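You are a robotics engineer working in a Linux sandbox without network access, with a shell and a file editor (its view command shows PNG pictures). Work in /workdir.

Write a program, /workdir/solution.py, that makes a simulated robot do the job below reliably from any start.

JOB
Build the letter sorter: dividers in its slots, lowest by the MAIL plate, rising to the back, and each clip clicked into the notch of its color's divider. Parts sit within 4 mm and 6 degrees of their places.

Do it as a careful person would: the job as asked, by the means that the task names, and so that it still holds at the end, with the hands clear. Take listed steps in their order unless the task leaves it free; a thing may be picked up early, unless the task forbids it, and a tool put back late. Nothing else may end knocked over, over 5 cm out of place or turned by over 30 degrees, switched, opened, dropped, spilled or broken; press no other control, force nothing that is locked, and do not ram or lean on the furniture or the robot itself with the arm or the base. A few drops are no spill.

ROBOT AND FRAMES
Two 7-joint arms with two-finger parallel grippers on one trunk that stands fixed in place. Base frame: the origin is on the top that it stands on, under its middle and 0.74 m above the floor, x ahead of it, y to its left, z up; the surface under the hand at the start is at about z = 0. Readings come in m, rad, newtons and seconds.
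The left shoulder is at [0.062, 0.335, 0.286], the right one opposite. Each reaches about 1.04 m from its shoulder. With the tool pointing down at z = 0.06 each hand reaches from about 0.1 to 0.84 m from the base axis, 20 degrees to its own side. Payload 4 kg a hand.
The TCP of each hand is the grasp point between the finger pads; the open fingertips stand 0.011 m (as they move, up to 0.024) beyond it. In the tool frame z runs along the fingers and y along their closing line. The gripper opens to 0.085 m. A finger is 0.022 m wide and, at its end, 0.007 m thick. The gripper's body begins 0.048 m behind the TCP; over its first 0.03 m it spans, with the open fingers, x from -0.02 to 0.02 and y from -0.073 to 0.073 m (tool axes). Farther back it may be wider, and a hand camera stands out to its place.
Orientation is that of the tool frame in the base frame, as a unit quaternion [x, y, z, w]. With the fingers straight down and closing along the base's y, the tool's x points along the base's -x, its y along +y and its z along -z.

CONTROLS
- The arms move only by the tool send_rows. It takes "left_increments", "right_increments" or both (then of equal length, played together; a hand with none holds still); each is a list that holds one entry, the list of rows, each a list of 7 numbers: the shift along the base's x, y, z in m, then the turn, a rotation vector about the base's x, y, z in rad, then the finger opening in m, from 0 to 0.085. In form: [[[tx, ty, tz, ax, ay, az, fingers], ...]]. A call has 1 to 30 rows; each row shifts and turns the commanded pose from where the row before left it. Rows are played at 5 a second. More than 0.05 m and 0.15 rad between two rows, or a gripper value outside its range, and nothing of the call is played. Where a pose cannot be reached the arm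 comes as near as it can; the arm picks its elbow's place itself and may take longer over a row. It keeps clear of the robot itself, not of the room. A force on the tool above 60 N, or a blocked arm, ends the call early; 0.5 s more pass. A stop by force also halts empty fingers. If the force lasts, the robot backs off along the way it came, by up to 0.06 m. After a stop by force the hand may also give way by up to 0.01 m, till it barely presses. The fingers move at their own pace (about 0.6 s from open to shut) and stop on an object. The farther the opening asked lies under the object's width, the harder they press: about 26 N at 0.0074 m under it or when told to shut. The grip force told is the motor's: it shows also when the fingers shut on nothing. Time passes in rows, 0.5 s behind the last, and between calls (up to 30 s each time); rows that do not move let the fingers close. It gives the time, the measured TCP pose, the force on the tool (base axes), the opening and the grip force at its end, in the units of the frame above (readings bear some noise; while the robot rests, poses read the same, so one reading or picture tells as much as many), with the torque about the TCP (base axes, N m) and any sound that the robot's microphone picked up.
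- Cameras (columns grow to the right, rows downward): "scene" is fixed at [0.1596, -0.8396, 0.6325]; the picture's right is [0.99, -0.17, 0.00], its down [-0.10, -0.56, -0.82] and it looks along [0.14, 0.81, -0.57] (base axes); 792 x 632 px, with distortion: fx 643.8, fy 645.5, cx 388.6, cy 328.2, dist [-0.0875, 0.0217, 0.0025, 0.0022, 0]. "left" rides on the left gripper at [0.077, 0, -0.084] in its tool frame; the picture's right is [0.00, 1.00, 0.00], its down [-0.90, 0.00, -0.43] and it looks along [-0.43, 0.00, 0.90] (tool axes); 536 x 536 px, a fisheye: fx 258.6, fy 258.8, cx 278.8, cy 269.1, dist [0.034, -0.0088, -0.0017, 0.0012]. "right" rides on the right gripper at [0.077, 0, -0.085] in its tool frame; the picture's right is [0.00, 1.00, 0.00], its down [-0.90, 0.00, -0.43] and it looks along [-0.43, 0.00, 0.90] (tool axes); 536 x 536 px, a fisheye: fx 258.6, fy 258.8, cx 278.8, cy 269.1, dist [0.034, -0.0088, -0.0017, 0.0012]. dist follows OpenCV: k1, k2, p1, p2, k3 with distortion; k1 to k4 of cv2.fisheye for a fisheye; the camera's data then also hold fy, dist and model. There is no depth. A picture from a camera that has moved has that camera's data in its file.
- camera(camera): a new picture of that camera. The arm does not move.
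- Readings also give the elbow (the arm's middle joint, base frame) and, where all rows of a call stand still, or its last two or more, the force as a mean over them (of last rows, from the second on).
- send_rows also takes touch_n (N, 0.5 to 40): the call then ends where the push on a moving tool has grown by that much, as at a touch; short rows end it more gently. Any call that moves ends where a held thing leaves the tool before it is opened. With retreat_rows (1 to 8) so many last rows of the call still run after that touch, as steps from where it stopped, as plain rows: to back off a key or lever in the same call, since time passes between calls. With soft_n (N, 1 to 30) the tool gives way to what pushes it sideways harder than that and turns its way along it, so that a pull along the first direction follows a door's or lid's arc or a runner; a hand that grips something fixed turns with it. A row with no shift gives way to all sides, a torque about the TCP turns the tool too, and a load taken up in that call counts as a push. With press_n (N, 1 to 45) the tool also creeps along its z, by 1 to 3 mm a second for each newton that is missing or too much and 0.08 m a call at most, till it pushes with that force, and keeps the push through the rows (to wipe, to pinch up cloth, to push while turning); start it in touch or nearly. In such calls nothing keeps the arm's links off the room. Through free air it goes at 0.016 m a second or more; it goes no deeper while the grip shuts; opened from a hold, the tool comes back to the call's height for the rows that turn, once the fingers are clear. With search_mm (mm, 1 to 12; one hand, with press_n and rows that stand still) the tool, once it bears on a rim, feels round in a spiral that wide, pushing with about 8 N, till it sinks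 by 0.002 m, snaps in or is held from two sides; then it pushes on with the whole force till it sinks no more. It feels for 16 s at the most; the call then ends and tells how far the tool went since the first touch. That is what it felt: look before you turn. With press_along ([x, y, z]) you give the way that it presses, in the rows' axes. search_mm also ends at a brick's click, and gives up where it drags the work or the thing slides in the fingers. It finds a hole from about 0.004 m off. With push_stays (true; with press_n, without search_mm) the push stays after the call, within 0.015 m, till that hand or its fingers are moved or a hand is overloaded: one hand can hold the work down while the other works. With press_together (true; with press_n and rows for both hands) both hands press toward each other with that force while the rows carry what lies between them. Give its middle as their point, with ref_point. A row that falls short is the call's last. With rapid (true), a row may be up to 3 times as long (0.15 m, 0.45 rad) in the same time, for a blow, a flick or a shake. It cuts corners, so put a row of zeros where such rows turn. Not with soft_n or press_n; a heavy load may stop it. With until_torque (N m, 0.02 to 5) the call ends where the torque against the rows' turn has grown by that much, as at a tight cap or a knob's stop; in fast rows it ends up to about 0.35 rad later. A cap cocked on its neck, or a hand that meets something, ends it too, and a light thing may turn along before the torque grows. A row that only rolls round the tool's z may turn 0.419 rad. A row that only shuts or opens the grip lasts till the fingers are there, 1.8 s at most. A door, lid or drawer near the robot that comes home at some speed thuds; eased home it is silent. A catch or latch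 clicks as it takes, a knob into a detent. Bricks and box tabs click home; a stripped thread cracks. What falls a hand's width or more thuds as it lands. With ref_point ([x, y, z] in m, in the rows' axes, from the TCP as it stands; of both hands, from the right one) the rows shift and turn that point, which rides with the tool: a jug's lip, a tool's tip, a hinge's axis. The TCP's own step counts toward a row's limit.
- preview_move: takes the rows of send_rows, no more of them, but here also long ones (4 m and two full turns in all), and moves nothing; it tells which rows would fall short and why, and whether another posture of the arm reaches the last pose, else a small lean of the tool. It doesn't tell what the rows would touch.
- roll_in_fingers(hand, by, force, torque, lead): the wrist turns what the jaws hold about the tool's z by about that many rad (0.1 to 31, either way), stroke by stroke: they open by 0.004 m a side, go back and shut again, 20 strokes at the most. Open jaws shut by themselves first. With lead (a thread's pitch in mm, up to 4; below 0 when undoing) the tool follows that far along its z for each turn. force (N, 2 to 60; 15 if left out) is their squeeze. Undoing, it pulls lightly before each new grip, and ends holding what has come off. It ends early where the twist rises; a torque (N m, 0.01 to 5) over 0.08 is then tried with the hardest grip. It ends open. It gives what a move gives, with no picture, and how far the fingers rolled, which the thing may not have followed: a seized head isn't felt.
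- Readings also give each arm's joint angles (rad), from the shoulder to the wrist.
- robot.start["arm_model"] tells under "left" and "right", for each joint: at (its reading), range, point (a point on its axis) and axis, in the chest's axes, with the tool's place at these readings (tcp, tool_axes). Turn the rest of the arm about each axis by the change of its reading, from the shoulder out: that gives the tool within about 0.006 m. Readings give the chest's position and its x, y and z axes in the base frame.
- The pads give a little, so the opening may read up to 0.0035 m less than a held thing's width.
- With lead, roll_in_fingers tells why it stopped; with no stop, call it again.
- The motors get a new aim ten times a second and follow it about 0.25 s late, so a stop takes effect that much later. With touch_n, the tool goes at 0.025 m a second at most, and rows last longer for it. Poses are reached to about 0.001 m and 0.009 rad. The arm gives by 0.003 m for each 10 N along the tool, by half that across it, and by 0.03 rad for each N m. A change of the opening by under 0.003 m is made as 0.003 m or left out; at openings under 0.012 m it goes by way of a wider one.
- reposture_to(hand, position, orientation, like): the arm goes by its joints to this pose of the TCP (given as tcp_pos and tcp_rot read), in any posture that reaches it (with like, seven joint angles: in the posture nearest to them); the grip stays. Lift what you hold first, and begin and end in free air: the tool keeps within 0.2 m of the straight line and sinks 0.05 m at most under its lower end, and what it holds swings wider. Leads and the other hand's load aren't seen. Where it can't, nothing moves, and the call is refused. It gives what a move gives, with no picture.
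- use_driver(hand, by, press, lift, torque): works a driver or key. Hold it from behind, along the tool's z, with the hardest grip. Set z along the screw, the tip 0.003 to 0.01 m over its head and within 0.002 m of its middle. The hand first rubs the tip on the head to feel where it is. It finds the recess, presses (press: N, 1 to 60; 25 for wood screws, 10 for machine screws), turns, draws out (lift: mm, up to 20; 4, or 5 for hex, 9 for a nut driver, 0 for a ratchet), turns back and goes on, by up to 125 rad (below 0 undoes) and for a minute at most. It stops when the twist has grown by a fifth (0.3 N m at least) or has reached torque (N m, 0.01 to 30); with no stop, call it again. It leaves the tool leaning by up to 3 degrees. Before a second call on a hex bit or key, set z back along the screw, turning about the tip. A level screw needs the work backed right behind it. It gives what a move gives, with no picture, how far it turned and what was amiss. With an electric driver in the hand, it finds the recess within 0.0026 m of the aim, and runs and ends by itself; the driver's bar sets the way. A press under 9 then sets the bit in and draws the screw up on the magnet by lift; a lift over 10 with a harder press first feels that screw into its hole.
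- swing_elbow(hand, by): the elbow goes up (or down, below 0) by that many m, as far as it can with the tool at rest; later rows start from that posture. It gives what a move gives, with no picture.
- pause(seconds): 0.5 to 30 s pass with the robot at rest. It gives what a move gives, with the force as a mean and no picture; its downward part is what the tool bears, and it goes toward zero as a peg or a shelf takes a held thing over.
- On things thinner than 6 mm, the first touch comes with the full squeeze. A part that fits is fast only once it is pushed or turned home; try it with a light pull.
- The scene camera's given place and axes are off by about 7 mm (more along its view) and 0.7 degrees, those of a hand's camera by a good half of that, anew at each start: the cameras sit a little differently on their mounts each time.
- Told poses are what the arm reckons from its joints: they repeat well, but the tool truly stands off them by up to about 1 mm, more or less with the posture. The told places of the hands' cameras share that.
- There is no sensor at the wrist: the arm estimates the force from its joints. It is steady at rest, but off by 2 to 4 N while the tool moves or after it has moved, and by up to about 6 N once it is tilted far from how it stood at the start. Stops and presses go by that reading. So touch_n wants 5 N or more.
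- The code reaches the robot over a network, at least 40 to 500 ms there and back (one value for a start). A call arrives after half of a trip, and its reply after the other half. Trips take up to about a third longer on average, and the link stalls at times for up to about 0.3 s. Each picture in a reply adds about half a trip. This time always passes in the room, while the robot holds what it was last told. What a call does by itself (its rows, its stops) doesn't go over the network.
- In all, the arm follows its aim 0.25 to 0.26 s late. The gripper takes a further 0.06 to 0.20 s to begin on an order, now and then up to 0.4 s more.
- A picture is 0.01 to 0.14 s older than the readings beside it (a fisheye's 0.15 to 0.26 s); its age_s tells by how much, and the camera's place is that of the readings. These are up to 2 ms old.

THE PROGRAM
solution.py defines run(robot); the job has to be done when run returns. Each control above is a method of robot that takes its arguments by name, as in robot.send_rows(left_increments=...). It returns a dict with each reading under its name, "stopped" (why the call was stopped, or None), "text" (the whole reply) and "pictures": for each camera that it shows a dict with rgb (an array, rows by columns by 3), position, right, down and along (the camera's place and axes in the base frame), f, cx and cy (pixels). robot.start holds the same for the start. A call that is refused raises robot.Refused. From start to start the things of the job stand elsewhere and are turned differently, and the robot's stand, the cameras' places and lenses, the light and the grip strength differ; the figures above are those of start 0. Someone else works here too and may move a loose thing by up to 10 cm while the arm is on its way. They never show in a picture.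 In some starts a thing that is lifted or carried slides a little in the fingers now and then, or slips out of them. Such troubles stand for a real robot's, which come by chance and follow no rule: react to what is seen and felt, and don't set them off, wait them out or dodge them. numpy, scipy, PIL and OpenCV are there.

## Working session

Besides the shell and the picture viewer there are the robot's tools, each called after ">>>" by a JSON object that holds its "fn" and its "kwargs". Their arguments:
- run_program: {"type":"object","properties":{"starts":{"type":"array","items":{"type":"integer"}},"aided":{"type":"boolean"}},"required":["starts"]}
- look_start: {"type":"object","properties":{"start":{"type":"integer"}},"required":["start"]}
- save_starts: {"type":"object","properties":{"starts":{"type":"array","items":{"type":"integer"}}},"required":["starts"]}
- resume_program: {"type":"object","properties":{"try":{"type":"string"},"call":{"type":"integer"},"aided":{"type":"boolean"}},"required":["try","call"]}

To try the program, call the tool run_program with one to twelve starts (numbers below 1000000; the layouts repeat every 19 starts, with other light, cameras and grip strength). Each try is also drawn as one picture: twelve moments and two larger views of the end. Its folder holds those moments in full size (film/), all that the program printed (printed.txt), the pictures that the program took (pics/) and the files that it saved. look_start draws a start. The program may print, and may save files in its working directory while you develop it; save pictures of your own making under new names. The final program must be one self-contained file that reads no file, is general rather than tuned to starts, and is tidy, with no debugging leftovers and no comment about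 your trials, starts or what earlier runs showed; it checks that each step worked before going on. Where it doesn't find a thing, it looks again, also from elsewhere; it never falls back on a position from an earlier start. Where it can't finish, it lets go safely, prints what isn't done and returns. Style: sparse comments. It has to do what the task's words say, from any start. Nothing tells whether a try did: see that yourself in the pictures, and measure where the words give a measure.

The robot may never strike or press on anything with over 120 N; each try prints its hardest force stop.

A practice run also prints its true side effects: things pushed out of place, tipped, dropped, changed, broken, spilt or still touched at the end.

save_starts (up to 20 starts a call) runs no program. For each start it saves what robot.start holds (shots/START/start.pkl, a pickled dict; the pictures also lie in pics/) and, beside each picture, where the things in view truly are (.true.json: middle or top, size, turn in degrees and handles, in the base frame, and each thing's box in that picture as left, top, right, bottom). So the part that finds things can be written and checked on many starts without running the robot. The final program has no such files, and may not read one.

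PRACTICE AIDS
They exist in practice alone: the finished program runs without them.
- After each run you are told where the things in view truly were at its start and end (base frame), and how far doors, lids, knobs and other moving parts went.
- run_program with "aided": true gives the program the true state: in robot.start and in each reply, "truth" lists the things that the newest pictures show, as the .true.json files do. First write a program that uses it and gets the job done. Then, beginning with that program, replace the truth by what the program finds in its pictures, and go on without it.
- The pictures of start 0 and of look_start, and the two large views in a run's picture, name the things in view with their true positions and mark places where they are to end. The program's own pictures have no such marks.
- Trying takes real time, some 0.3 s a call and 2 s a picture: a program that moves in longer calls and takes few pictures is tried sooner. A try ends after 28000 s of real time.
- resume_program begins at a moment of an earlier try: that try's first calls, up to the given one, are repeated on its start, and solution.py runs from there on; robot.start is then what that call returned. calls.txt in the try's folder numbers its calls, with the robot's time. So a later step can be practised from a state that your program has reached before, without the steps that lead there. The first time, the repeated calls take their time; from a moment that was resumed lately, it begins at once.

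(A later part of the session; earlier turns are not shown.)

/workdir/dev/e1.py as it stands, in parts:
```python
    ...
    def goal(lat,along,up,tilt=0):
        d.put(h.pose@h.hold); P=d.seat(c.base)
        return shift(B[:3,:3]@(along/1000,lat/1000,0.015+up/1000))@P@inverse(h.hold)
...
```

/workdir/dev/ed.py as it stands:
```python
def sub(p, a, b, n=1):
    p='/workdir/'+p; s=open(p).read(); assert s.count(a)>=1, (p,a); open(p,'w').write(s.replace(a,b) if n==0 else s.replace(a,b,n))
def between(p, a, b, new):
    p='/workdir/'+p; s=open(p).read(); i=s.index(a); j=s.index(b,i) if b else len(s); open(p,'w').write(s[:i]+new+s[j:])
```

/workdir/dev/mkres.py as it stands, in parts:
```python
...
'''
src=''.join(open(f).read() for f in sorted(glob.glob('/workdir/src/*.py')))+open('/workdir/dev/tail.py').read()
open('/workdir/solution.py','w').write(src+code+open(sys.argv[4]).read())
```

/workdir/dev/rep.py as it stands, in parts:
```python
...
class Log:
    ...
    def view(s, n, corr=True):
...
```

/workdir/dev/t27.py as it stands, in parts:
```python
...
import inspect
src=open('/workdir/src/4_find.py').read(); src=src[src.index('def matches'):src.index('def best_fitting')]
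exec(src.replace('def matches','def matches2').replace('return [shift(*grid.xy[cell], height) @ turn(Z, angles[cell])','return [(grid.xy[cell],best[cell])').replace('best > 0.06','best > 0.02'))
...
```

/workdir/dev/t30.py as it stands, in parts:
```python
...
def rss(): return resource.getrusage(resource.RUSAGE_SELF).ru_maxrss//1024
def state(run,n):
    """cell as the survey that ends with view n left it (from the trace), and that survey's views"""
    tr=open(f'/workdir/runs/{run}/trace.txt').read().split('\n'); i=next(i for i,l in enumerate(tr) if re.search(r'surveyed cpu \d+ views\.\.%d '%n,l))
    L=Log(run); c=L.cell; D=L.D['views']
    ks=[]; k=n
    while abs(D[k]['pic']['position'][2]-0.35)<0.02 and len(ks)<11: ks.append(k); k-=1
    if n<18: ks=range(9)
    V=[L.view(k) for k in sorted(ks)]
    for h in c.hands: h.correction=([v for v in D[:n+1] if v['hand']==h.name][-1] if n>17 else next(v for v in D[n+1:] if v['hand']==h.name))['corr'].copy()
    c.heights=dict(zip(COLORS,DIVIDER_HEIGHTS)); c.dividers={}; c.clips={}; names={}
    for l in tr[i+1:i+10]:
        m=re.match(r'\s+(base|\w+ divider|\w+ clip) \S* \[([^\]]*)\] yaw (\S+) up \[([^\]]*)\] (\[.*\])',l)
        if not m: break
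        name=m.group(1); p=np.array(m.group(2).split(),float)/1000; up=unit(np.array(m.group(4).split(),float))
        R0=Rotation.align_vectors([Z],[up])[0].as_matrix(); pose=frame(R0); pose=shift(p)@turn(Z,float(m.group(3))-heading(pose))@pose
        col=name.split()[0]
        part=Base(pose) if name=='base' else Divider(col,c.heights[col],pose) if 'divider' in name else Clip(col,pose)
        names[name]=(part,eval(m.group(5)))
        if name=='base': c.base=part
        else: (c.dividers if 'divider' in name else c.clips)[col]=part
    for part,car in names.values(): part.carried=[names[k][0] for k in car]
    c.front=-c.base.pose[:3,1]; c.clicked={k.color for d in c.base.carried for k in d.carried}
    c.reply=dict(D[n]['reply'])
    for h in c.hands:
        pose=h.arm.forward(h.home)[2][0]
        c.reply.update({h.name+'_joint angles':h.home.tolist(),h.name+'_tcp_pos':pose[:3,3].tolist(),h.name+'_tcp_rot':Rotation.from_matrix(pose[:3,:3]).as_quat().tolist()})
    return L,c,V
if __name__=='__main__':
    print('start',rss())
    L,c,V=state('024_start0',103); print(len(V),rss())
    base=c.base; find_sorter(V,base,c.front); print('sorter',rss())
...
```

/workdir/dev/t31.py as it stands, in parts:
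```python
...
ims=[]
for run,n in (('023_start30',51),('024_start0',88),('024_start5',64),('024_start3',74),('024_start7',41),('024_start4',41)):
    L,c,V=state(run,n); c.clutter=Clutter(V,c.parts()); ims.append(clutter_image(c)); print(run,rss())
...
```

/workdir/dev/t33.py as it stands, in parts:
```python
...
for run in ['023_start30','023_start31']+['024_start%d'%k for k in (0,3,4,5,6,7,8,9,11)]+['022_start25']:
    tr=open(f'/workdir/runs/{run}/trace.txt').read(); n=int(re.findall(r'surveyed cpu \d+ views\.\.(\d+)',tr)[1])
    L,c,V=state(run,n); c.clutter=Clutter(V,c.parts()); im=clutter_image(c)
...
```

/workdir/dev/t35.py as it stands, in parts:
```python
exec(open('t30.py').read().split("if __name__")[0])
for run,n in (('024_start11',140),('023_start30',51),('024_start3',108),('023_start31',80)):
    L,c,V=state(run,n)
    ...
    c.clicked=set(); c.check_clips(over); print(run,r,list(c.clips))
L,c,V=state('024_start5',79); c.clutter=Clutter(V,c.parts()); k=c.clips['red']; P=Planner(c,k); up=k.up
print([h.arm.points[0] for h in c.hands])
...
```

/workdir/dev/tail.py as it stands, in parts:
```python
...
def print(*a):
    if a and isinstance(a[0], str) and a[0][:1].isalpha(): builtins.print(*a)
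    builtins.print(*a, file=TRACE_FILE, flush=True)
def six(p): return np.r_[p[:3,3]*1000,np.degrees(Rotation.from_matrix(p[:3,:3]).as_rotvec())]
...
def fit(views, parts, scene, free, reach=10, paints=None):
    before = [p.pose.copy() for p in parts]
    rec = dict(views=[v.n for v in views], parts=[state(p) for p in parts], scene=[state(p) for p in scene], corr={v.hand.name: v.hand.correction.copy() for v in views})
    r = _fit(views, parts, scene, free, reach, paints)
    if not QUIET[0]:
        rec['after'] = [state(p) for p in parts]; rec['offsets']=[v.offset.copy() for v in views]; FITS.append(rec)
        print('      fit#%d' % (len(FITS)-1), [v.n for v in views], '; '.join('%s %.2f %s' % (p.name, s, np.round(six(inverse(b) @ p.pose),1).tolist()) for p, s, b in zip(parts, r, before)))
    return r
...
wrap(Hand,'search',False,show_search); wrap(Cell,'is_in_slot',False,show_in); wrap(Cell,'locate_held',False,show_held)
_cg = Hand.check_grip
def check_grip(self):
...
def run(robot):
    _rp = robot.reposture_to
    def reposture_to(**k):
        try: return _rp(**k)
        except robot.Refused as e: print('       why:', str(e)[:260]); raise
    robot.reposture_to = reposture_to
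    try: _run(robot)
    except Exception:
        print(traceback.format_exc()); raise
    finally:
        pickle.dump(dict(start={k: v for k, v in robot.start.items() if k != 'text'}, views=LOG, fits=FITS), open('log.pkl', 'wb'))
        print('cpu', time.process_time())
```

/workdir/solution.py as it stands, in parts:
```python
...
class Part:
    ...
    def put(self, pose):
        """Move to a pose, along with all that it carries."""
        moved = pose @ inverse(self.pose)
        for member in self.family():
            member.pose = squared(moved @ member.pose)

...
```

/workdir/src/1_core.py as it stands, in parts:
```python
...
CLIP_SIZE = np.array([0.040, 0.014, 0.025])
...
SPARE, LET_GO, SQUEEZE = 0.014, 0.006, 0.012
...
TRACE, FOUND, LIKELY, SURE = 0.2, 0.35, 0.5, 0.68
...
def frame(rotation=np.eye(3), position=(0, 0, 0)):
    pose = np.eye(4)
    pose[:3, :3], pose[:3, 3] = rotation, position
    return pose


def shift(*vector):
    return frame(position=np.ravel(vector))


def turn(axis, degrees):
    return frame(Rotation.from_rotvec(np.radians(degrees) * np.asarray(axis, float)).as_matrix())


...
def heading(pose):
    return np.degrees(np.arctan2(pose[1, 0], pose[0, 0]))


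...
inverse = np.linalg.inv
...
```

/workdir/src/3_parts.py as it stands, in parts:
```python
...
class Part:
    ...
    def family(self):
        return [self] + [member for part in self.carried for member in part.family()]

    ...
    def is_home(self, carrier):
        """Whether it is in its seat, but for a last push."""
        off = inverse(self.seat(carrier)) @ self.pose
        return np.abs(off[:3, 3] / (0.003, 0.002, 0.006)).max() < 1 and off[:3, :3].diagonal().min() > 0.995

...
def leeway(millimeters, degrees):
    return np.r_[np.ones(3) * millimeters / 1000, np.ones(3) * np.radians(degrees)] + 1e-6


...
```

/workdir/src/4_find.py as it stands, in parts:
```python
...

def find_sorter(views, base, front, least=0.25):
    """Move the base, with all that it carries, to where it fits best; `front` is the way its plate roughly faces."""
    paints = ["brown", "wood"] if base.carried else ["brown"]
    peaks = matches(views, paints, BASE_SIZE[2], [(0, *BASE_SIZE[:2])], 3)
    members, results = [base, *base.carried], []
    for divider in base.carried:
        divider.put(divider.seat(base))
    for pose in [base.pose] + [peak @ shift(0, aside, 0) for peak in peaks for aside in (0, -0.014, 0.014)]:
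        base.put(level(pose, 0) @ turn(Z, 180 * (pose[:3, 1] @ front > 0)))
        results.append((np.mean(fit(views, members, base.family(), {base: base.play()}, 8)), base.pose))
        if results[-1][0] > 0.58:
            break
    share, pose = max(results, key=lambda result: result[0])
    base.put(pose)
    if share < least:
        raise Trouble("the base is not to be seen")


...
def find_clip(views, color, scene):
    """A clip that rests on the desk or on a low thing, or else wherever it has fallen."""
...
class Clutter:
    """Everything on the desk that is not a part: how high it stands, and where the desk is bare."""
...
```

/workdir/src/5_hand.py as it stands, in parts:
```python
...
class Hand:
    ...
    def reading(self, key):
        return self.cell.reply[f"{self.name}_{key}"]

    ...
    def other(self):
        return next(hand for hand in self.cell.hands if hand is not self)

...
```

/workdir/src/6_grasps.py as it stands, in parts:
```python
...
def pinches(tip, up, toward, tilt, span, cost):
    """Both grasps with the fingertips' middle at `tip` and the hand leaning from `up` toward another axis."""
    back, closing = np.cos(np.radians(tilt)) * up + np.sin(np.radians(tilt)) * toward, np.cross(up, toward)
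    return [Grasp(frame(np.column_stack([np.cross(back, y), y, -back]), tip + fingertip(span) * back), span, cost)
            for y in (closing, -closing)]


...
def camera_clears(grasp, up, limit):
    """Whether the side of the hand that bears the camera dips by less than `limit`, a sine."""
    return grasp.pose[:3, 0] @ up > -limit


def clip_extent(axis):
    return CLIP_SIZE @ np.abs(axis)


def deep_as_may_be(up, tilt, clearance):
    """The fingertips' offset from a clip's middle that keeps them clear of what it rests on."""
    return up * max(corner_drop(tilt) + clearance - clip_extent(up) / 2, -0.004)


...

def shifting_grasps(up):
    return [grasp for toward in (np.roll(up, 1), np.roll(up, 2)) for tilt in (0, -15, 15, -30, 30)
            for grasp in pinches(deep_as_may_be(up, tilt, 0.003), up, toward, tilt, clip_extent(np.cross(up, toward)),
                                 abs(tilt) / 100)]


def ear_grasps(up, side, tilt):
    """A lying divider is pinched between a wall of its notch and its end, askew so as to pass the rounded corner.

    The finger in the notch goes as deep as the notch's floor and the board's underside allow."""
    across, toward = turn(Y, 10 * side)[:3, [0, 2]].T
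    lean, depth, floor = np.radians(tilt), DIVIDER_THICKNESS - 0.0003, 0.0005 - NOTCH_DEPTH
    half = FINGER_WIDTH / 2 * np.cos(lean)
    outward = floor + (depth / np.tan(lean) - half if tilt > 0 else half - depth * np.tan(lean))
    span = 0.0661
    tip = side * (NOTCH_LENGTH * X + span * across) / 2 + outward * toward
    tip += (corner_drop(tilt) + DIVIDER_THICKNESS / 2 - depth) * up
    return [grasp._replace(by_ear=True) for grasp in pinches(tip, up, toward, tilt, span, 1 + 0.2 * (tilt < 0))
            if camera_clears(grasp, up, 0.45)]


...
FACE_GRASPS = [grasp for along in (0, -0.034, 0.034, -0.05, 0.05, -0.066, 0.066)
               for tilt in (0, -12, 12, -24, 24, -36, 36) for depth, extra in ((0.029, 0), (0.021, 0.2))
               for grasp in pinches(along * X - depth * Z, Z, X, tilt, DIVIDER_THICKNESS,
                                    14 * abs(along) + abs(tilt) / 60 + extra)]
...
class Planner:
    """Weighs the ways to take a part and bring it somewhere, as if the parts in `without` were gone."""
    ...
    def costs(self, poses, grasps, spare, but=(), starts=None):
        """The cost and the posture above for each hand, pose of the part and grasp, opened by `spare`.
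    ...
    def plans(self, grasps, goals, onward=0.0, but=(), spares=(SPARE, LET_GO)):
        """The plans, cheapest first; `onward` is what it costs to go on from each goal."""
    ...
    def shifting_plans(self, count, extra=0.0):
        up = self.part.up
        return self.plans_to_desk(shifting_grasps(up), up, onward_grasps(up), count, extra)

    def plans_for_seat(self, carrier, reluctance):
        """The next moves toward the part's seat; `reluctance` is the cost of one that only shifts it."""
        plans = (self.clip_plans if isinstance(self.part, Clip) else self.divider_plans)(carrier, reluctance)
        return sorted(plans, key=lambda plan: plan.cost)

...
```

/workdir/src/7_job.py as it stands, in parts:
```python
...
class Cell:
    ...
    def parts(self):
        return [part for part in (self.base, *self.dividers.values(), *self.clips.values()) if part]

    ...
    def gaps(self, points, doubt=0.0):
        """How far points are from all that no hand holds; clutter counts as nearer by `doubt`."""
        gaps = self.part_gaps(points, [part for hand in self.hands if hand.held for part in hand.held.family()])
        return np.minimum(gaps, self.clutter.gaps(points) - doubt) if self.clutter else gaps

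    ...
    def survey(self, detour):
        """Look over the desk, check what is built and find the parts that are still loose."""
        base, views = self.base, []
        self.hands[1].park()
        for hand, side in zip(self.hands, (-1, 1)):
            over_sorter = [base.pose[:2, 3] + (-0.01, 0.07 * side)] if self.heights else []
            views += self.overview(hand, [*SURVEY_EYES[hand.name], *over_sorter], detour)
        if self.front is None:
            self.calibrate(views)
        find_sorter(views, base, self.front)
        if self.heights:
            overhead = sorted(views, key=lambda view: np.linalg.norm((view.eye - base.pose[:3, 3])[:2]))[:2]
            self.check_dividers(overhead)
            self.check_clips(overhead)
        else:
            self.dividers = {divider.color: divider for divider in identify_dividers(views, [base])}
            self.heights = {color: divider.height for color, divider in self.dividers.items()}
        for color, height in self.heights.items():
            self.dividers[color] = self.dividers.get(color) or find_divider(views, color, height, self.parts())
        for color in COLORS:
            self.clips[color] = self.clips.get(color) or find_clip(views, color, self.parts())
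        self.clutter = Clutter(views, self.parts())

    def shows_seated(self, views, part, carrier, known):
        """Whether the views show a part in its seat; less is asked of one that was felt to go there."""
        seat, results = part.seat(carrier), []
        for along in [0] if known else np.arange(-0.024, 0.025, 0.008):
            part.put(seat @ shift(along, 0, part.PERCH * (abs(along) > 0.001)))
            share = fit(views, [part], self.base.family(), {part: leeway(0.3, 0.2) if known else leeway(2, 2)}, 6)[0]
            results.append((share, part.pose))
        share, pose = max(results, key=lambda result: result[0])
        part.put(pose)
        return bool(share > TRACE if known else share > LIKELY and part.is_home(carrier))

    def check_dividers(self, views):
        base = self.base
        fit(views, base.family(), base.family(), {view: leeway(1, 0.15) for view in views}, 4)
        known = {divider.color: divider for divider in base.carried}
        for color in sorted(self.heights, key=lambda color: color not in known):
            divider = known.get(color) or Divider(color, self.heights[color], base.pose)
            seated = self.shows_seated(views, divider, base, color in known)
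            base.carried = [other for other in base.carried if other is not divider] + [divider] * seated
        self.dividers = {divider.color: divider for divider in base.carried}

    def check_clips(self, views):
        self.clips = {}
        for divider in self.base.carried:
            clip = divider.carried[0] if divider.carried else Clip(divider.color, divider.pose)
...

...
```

```bash
cd /workdir/dev && python - <<'E'
exec(open('ed.py').read())
between('src/7_job.py','    def shows_seated(','    def check_dividers','''    def shows_seated(self, views, part, carrier, known):
        """Whether the views, nearest first, show a part in its seat; less is asked of one that was felt to go there."""
        seat, scene = part.seat(carrier), self.base.family()
        part.put(seat)
        share = fit(views[:2], [part], scene, {part: leeway(0.3, 0.2) if known else leeway(2, 2)}, 6)[0]
        if known or share <= LIKELY:
            return bool(known and share > TRACE)
        misses = [seat @ shift(along, 0, part.PERCH) for along in (-0.02, -0.012, -0.005, 0.005, 0.012, 0.02)]
        fit_best_of(views[:6], part, [part.pose, *misses], scene, leeway(2, 2))
        return part.is_home(carrier)

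''')
sub('src/4_find.py','''def find_sorter(''','''def fit_best_of(views, part, poses, scene, room, reach=6):
    """Fit the part from each of the poses and leave it where it fits best; returns that share."""
    results = [(0, part.pose)]
    for pose in poses:
        part.put(pose)
        results.append((fit(views, [part], scene, {part: room}, reach)[0], part.pose))
    share, pose = max(results, key=lambda result: result[0])
    part.put(pose)
    return share


def find_sorter(''')
sub('src/7_job.py','''            overhead = sorted(views, key=lambda view: np.linalg.norm((view.eye - base.pose[:3, 3])[:2]))[:2]
            self.check_dividers(overhead)
            self.check_clips(overhead)
''','''            nearest = sorted(views, key=lambda view: np.linalg.norm((view.eye - base.pose[:3, 3])[:2]))
            self.check_dividers(nearest)
            self.check_clips(nearest)
''')
sub('src/7_job.py','''        fit(views, base.family(), base.family(), {view: leeway(1, 0.15) for view in views}, 4)
''','''        fit(views[:6], base.family(), base.family(), {view: leeway(1, 0.15) for view in views[:6]}, 4)
''')
between('src/6_grasps.py','def shifting_grasps','def ear_grasps','''def shifting_grasps(up):
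    return [grasp for toward in (np.roll(up, 1), np.roll(up, 2)) for tilt in (0, -15, 15, -30, 30, -45, 45, -55, 55)
            for grasp in pinches(deep_as_may_be(up, tilt, 0.003), up, toward, tilt, clip_extent(np.cross(up, toward)),
                                 abs(tilt) / 100) if camera_clears(grasp, up, 0.6)]


''')
E
cat > t36.py <<'E'
exec(open('t30.py').read().split("if __name__")[0])
for run,n in (('024_start11',140),('023_start30',51),('024_start3',108),('023_start31',80),('024_start9',None),('024_start7',None),('024_start0',None)):
    n=n or int(re.findall(r'surveyed cpu \d+ views\.\.(\d+)',open(f'/workdir/runs/{run}/trace.txt').read())[-1])
    L,c,V=state(run,n); t=time.time()
    over=sorted(V,key=lambda view: np.linalg.norm((view.eye - c.base.pose[:3, 3])[:2]))
    c.check_dividers(over); r=[]; known=list(c.dividers)
    for d in list(c.base.carried):
        c.base.carried.remove(d); r.append(bool(c.shows_seated(over,d,c.base,False))); d.put(d.seat(c.base)); c.base.carried.append(d)
    c.clicked=set(); c.check_clips(over); print(run,known,r,list(c.clips),round(time.time()-t))
L,c,V=state('024_start5',79); c.clutter=Clutter(V,c.parts()); k=c.clips['red']; P=Planner(c,k)
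c.clips={'red':k}
rng=np.random.default_rng(0); xs=np.arange(0.0,0.45,0.03); ys=np.arange(-0.54,0.5,0.03)
rest = frame(np.array([np.roll(Y, 1), np.cross(Y, np.roll(Y, 1)), Y]), CLIP_SIZE[1]/2 * Z)
for x in xs[::-1]:
    poses=np.array([shift(x,y,0)@turn(Z,rng.uniform(0,360))@rest for y in ys[::-1] for _ in range(3)])
    cost=P.costs(poses,shifting_grasps(Y),LET_GO)[0].min((0,2)).reshape(-1,3)
    free=c.gaps(poses[::3,:3,3]+0.005*Z)>0.012
    print('%.2f'%x,' '.join('#' if not f else '.' if n==3 else str(n) for n,f in zip(np.isfinite(cost).sum(1),free)))
E
python t36.py
```

```text
Traceback (most recent call last):
  File "/workdir/dev/t36.py", line 9, in <module>
    c.clicked=set(); c.check_clips(over); print(run,known,r,list(c.clips),round(time.time()-t))
                     ~~~~~~~~~~~~~^^^^^^
  File "/workdir/src/7_job.py", line 101, in check_clips
    divider.carried = [clip] * self.shows_seated(views, clip, divider, clip.color in self.clicked)
                      ~~~~~~~^~~~~~~~~~~~~~~~~~~~~~~~~~~~~~~~~~~~~~~~~~~~~~~~~~~~~~~~~~~~~~~~~~~~~
TypeError: can't multiply sequence by non-int of type 'numpy.bool'
```

```bash
cd /workdir/dev && python - <<'E'
exec(open('ed.py').read())
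sub('src/7_job.py','''            divider.carried = [clip] * self.shows_seated(views, clip, divider, clip.color in self.clicked)
''','''            divider.carried = [clip] if self.shows_seated(views, clip, divider, clip.color in self.clicked) else []
''')
sub('src/7_job.py','''[other for other in base.carried if other is not divider] + [divider] * seated''','''[other for other in base.carried if other is not divider] + ([divider] if seated else [])''')
sub('src/7_job.py','''            return bool(known and share > TRACE)''','''            return known and share > TRACE''')
E
python t36.py
```

```text
024_start11 ['red', 'yellow', 'green', 'blue'] [True, True, True, True] ['red', 'yellow', 'green'] 14
023_start30 ['red', 'yellow', 'green', 'blue'] [True, True, True, True] [] 7
024_start3 ['red', 'yellow', 'green', 'blue'] [True, True, True, True] [] 7
023_start31 ['red', 'yellow', 'green', 'blue'] [True, True, True, True] ['red', 'yellow', 'green', 'blue'] 14
024_start9 ['red', 'yellow', 'green', 'blue'] [True, True, True, True] ['red', 'yellow', 'green', 'blue'] 14
024_start7 ['red', 'yellow', 'green', 'blue'] [False, True, True, True] ['red', 'yellow', 'green', 'blue'] 12
024_start0 ['red', 'yellow', 'green', 'blue'] [True, True, True, True] ['red', 'yellow', 'green', 'blue'] 12
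0.45 # # # # . . . . . . . . . . . . . . . . . . . . # # . . # # # # . . .
0.42 # # # # . . . . . . . . . . . . . . . . . . . . # # . . # # # # . . .
0.39 # # # # . . . . . . . . . . . . . . . . . . . . . . . . . 2 # . . . .
0.36 # # # # . . . . . . . . . . . . . . . . . . . . . . . . . . . . . . .
0.33 # # # 1 . . . . . . . . # # # # # # # . . . . . . . . . . . . . . . .
0.30 # # # 2 . . . . . . . 0 # # # # # # # # # # # # # . . . . . . . . . .
0.27 # # # . . # # # # # # 1 # # # # # # # # # # # # # . . . . . . . . . .
0.24 # # # . . # # # # # # 2 # # # # # # # # # # # # # . . . . . . . . . .
0.21 # # # 1 . # # # # # # 2 # # # # # # # # # # # # # . . . . . . . . . .
0.18 0 0 0 . . # # # # . . . 1 . 2 0 1 0 . . . . . 2 . . . . . . . . . . .
0.15 1 . . . . . . . . . . . . . . . . . . . . . . . . . . . . . . . . . .
0.12 . . . 0 1 0 0 . . . . . . . . . . . . . . . . . # # 1 0 1 . . . . . .
0.09 . . 1 0 0 0 0 0 . . . . . . . 0 0 0 . . . . . . # # 0 0 0 . . . . . .
0.06 1 . 0 0 0 0 0 0 2 . . . . . 0 0 0 0 0 . . . . . 1 0 0 0 0 0 . . . . .
0.03 . . 2 0 0 0 0 0 1 . . . . 2 0 0 0 0 0 . . . . . 1 0 0 0 0 0 . . . . .
0.00 . . . 1 1 0 0 2 . . . . . 2 0 0 0 0 0 1 . . . . . . 0 0 1 . . . . . .
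```

```bash
cd /workdir/dev && python - <<'E'
exec(open('ed.py').read())
sub('dev/tail.py','''_cg = Hand.check_grip''','''_so = Hand.set_opening
def set_opening(self, opening):
    closing = opening < self.opening and not self.held and self.pose[2, 3] < 0.14
    _so(self, opening)
    if closing: print('       shut to %.1f reads %.1f' % (opening * 1000, self.width * 1000), self.reading('wrist_force'))
Hand.set_opening = set_opening
_cg = Hand.check_grip''')
sub('dev/tail.py','''print('cpu', time.process_time())''','''print('cpu', round(time.process_time()), 'MB', __import__('resource').getrusage(0).ru_maxrss // 1024)''')
E
cat > t37.py <<'E'
exec(open('t30.py').read().split("if __name__")[0])
L,c,V=state('024_start3',91); c.clutter=Clutter(V,c.parts()); clip=find_clip(V,'red',[p for p in c.parts() if p.name!='red clip']); c.clips['red']=clip; base=c.base
print(six(clip.pose),clip.up)
for divider in sorted(base.carried, key=lambda other: abs((inverse(other.pose) @ clip.pose)[1, 3]))[:2]:
    rescues = Planner(c, clip, divider.family()).shifting_plans(5)
    lifts=Planner(c, divider, divider.carried).plans(FACE_GRASPS, divider.pose[None])
    for h in c.hands: print(divider.name,h.name,'lift',min((p.cost for p in lifts if p.hand is h),default=None),'rescue',min((p.cost for p in rescues if p.hand is h),default=None))
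L,c,V=state('024_start5',79); c.clutter=Clutter(V,c.parts()); k=c.clips['red']; t=time.time()
print([(round(p.cost,2),p.hand.name,p.opening,p.goal[:3,3],p.hover) for p in Planner(c,k).plans_for_seat(c.dividers['red'],2.2)[:3]],time.time()-t)
L,c,V=state('024_start3',74); c.clutter=Clutter(V,c.parts()); k=c.clips['red']; t=time.time()
print([(round(p.cost,2),p.hand.name,p.opening,p.goal[:3,3],heading(p.goal)) for p in Planner(c,k).plans_for_seat(c.dividers['red'],2.2)[:3]],time.time()-t,rss())
E
python t37.py
```

```text
[234.06  55.22  45.4  -69.36  72.66  68.44] [-1. -0. -0.]
yellow divider right lift 1.3699049326708814 rescue 1.0017497892212885
yellow divider left lift 1.380723501489533 rescue 0.987685796328228
red divider right lift 1.749466660275957 rescue 1.1041337269637916
red divider left lift 1.7512340645418694 rescue 1.4226977296667378
[(np.float64(3.29), 'right', np.float64(0.039), array([ 0.19, -0.38,  0.01]), array([ 0.3 ,  0.59, -0.92,  2.2 ,  0.2 ,  1.34,  2.64])), (np.float64(3.96), 'left', np.float64(0.039), array([ 0.23, -0.32,  0.01]), array([ 1.33,  0.58,  0.26,  1.86, -1.35,  0.84,  2.11])), (np.float64(5.06), 'right', np.float64(0.039), array([ 0.17, -0.42,  0.01]), array([ 0.36,  0.77, -0.89,  2.12,  0.22,  1.45,  2.56]))] 1.597888469696045
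[(np.float64(2.59), 'left', np.float64(0.054), array([ 0.16, -0.11,  0.01]), np.float64(59.99999999999997)), (np.float64(2.59), 'left', np.float64(0.039), array([ 0.16, -0.11,  0.01]), np.float64(-59.99999999999999)), (np.float64(2.61), 'left', np.float64(0.039), array([ 0.16, -0.11,  0.01]), np.float64(59.99999999999997))] 3.0634865760803223 444
```

```bash
cd /workdir && wc -l src/*.py && cat dev/build.sh && cat src/1_core.py
```

```text
  209 src/1_core.py
  121 src/2_view.py
  244 src/3_parts.py
  308 src/4_find.py
  363 src/5_hand.py
  184 src/6_grasps.py
  398 src/7_job.py
 1827 total
#!/bin/bash
cd /workdir
if [ "$1" = final ]; then cat src/*.py > solution.py; else cat src/*.py dev/tail.py > solution.py; fi
shift
for a in "$@"; do if [ -f "$a" ]; then cat "$a" >> solution.py; else echo "$a" >> solution.py; fi; done
python -c "import runpy; runpy.run_path('solution.py')" && wc -l solution.py
"""Builds the letter sorter: dividers into the base by height, then each clip onto its divider."""
import functools
import itertools
from collections import namedtuple

import cv2
import numpy as np
from scipy import ndimage
from scipy.sparse.csgraph import dijkstra
from scipy.spatial.transform import Rotation

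X, Y, Z = np.eye(3)
CORNERS = np.array(list(itertools.product((-0.5, 0.5), repeat=3)))
DOWN = np.diag([-1.0, 1.0, -1.0, 1.0])
COLORS = ("red", "yellow", "green", "blue")
# Hue range in degrees, and the saturation from which a pixel counts fully.
PAINTS = {"red": (-36, 6, 0.7), "yellow": (-96, -75, 0.7), "green": (-165, -98, 0.4), "blue": (75, 150, 0.35),
          "wood": (-76, -58, 0.35), "brown": (-49, -12, 0.2), "brass": (-95, -62, 0.4)}

BASE_SIZE = np.array([0.190, 0.122, 0.024])
SLOT_PLACES = (-0.042, -0.014, 0.014, 0.042)
SLOT_SIZE = (0.1215, 0.0055)
DIVIDER_HEIGHTS = (0.065, 0.081, 0.097, 0.113)
DIVIDER_LENGTH, DIVIDER_THICKNESS = 0.170, 0.004
FOOT_HEIGHT = 0.007
TONGUE_LENGTH, TONGUE_HEIGHT = 0.120, 0.015
NOTCH_LENGTH, NOTCH_DEPTH = 0.041, 0.006
STRIPE_SIZE, STRIPE_PLACE, STRIPE_DROP = (0.047, 0.011), 0.0505, 0.0095
CLIP_SIZE = np.array([0.040, 0.014, 0.025])
CHANNEL_WIDTH, CHANNEL_DEPTH = 0.005, 0.012

OPEN = 0.085
FINGER_WIDTH = 0.022
SPARE, LET_GO, SQUEEZE = 0.014, 0.006, 0.012
STANDOFF = 0.045
CARRY_HEIGHT, SAFE_HEIGHT = 0.04, 0.155
# Shares of a part's outline that a picture has to bear out.
TRACE, FOUND, LIKELY, SURE = 0.2, 0.35, 0.5, 0.68
EDGE_NOISE = 1.5
FOCUS = 0.145


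class Trouble(Exception):
    """A step did not work out; the caller may look again and retry."""


# ---------------------------------------------------------------- geometry

def frame(rotation=np.eye(3), position=(0, 0, 0)):
    pose = np.eye(4)
    pose[:3, :3], pose[:3, 3] = rotation, position
    return pose


def shift(*vector):
    return frame(position=np.ravel(vector))


def turn(axis, degrees):
    return frame(Rotation.from_rotvec(np.radians(degrees) * np.asarray(axis, float)).as_matrix())


def twist(six):
    return frame(Rotation.from_rotvec(six[3:]).as_matrix(), six[:3])


def carry(pose, points):
    return np.asarray(points) @ pose[:3, :3].T + pose[:3, 3]


def placed(pose, balls):
    return np.c_[carry(pose, balls[:, :3]), balls[:, 3]]


def squared(pose):
    return frame(Rotation.from_matrix(pose[:3, :3]).as_matrix(), pose[:3, 3])


def unit(vectors):
    return vectors / (np.linalg.norm(vectors, axis=-1, keepdims=True) + 1e-12)


def heading(pose):
    return np.degrees(np.arctan2(pose[1, 0], pose[0, 0]))


def level(pose, height):
    return shift(*pose[:2, 3], height) @ turn(Z, heading(pose))


def rotation_between(a, b):
    return Rotation.from_matrix(b[:3, :3] @ a[:3, :3].T).as_rotvec()


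def distance(a, b):
    return np.linalg.norm(a[:3, 3] - b[:3, 3])


inverse = np.linalg.inv


def box_gaps(boxes, points):
    """Signed distance from each point to the nearest box; a box is (pose, size)."""
    gaps = np.full(points.shape[:-1], np.inf)
    for pose, size in boxes:
        over = np.abs((points - pose[:3, 3]) @ pose[:3, :3]) - np.asarray(size) / 2
        gaps = np.minimum(gaps, np.linalg.norm(np.maximum(over, 0), axis=-1) + np.minimum(over.max(-1), 0))
    return gaps


def ball_gaps(centers, radii, others):
    """Smallest gap between each set of balls (sets x balls x 3) and fixed balls (rows of x, y, z, r)."""
    squares = (centers ** 2).sum(-1)[..., None] - 2 * centers @ others[:, :3].T + (others[:, :3] ** 2).sum(-1)
    return (np.sqrt(np.maximum(squares, 0)) - others[:, 3] - radii[:, None]).min((-1, -2))


# ---------------------------------------------------------------- the robot's shape

def fingertip(opening):
    """How far the fingertips stand beyond the TCP."""
    return np.sqrt(0.0575 ** 2 - (opening / 2 - 0.0055) ** 2) - 0.033


def gripper_balls(opening):
    """Balls (x, y, z, r in the tool frame) that cover the gripper."""
    tip, half = fingertip(opening), opening / 2
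    swing = 0.68 - 0.8 * opening / OPEN
    inner, outer = np.array([half + 0.0077, tip - 0.0445]), np.array([half + 0.0257, tip - 0.051])
    crank = np.array([0.0306 + 0.0317 * np.cos(swing), 0.0317 * np.sin(swing) - 0.0835])
    finger = [(x, half + 0.0035, tip - 0.0035 - 0.0065 * k, 0.0036) for x in (-0.008, 0, 0.008) for k in range(6)]
    finger += [(0, half + 0.007, tip - back, 0.007) for back in (0.014, 0.024, 0.034)]
    for a, b, width, count in ((inner, outer, 0.008, 3), (outer, crank, 0.007, 5), (inner, (0.013, -0.078), 0.012, 5)):
        finger += [(x, *point, 0.0075) for point in np.linspace(a, b, count) for x in (-width, width)]
    finger += [(0, 0.018, -0.078, 0.021), (-0.044, 0.009, -0.106, 0.021), (-0.044, 0.009, -0.124, 0.021),
               (0.057, 0.03, -0.152, 0.02)]
    middle = [(0, 0, -0.108, 0.04), (0.057, 0, -0.152, 0.02), (0.084, 0, -0.098, 0.02)]
    middle += [(0, 0, -back, 0.043) for back in (0.14, 0.18, 0.22)]
    return np.vstack([finger, np.array(finger) * (1, -1, 1, 1), middle])


HULL = np.array([(0, side * y, z, radius) for side in (-1, 1)
                 for y, z, radius in ((0.02, 0.005, 0.022), (0.04, -0.035, 0.03), (0.04, -0.07, 0.032))]
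                + [(0, 0, -0.108, 0.045), (0, 0, -0.14, 0.045), (-0.044, 0, -0.115, 0.035), (0.084, 0, -0.098, 0.022),
                   (0.057, 0.02, -0.152, 0.03), (0.057, -0.02, -0.152, 0.03)])
TRUNK = np.array([(0, 0, z, 0.035) for z in np.arange(0.1, 1.2, 0.04)]
                 + [(x, 0, 0.05, 0.055) for x in (-0.04, 0, 0.03)])
SIDE_ROOM = 0.62
PARKING = {"right": (0.4, -0.6, 0.44), "left": (0.42, 0.45, 0.38)}


class Arm:
    """Kinematics of one arm."""

    LINKS = ((0, 1, 4, 0.052), (1, 3, 10, 0.058), (3, 5, 8, 0.05), (5, 6, 5, 0.044))

    def __init__(self, model, chest):
        self.at = np.array(model["at"])
        self.low, self.high = np.array(model["range"]).T
        self.points = np.array(model["point"]) + chest
        self.axes = unit(np.array(model["axis"]))
        self.tool = frame(Rotation.from_matrix(np.array(model["tool_axes"]).T).as_matrix(),
                          np.array(model["tcp"]) + chest)
        self.pedestal = np.array([(*self.points[0, :2], z, 0.05) for z in np.arange(0.02, 0.3, 0.03)])
        self.radii = np.concatenate([[radius] * count for _, _, count, radius in self.LINKS])

    def forward(self, q):
        """Joint points, joint axes and tool poses for rows of joint angles."""
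        q = np.atleast_2d(q)
        moved = np.tile(np.eye(4), (len(q), 1, 1))
        points, axes = [], []
        for point, axis, angle in zip(self.points, self.axes, (q - self.at).T):
            points.append(moved[:, :3, :3] @ point + moved[:, :3, 3])
            axes.append(moved[:, :3, :3] @ axis)
            moved[:, :3, :3] = moved[:, :3, :3] @ Rotation.from_rotvec(angle[:, None] * axis).as_matrix()
            moved[:, :3, 3] = points[-1] - moved[:, :3, :3] @ point
        return np.stack(points, 1), np.stack(axes, 1), moved @ self.tool

    def solve(self, poses, q, steps=22):
        """Joint angles near q that reach the poses, and which of them do."""
        q = np.array(q, float)
        for _ in range(steps):
            points, axes, tools = self.forward(q)
            turns = Rotation.from_matrix(poses[:, :3, :3] @ tools[:, :3, :3].transpose(0, 2, 1)).as_rotvec()
            error = np.hstack([poses[:, :3, 3] - tools[:, :3, 3], 0.3 * turns])
            jacobian = np.concatenate([np.cross(axes, tools[:, None, :3, 3] - points), 0.3 * axes], 2)
            normal = jacobian.transpose(0, 2, 1) @ jacobian + 1e-4 * np.eye(6)
            step = (jacobian @ np.linalg.solve(normal, error[..., None]))[..., 0]
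            q += step / np.maximum(1, 2 * np.abs(step).max(1, keepdims=True))
            q[:, ::2] = (q[:, ::2] + np.pi) % (2 * np.pi) - np.pi
            q[:, 1::2] = np.clip(q[:, 1::2], self.low[1::2], self.high[1::2])
        return q, np.linalg.norm(error, axis=1) < 5e-4

    def seeds(self, poses):
        """Elbow-up guesses with the elbow swung by several amounts: poses x swings x 7."""
        wrist = poses[:, :3, 3] - 0.31 * poses[:, :3, 2] - self.points[1]
        bearing = np.arctan2(wrist[:, 1], wrist[:, 0]) * np.sign(self.axes[0, 2])
        return np.array([[(angle + 0.6 * swing, 0.5, swing, 1.6, -0.5 * swing, 1.1, 0)
                          for swing in (-1.2, -0.6, 0, 0.6, 1.2)] for angle in bearing])

    def link_centers(self, points):
        return np.concatenate([np.linspace(points[:, a], points[:, b], count, axis=1)
                               for a, b, count, _ in self.LINKS], 1)

    def strain(self, q):
        """A cost for postures near a joint's end, near a singularity or with the elbow far out."""
        slack = np.minimum(q - self.low, self.high - q)
        cost = (np.clip(1 - slack / 0.3, 0, None) ** 2).sum(1) + 0.15 * np.abs(q[:, 2])
        cost += np.clip(1 - np.abs(q[:, 5]) / 0.4, 0, None) + np.clip(1 - q[:, 3] / 0.6, 0, None)
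        return np.where((slack.min(1) > 0.05) & (q[:, 3] > 0.25), cost, np.inf)
```

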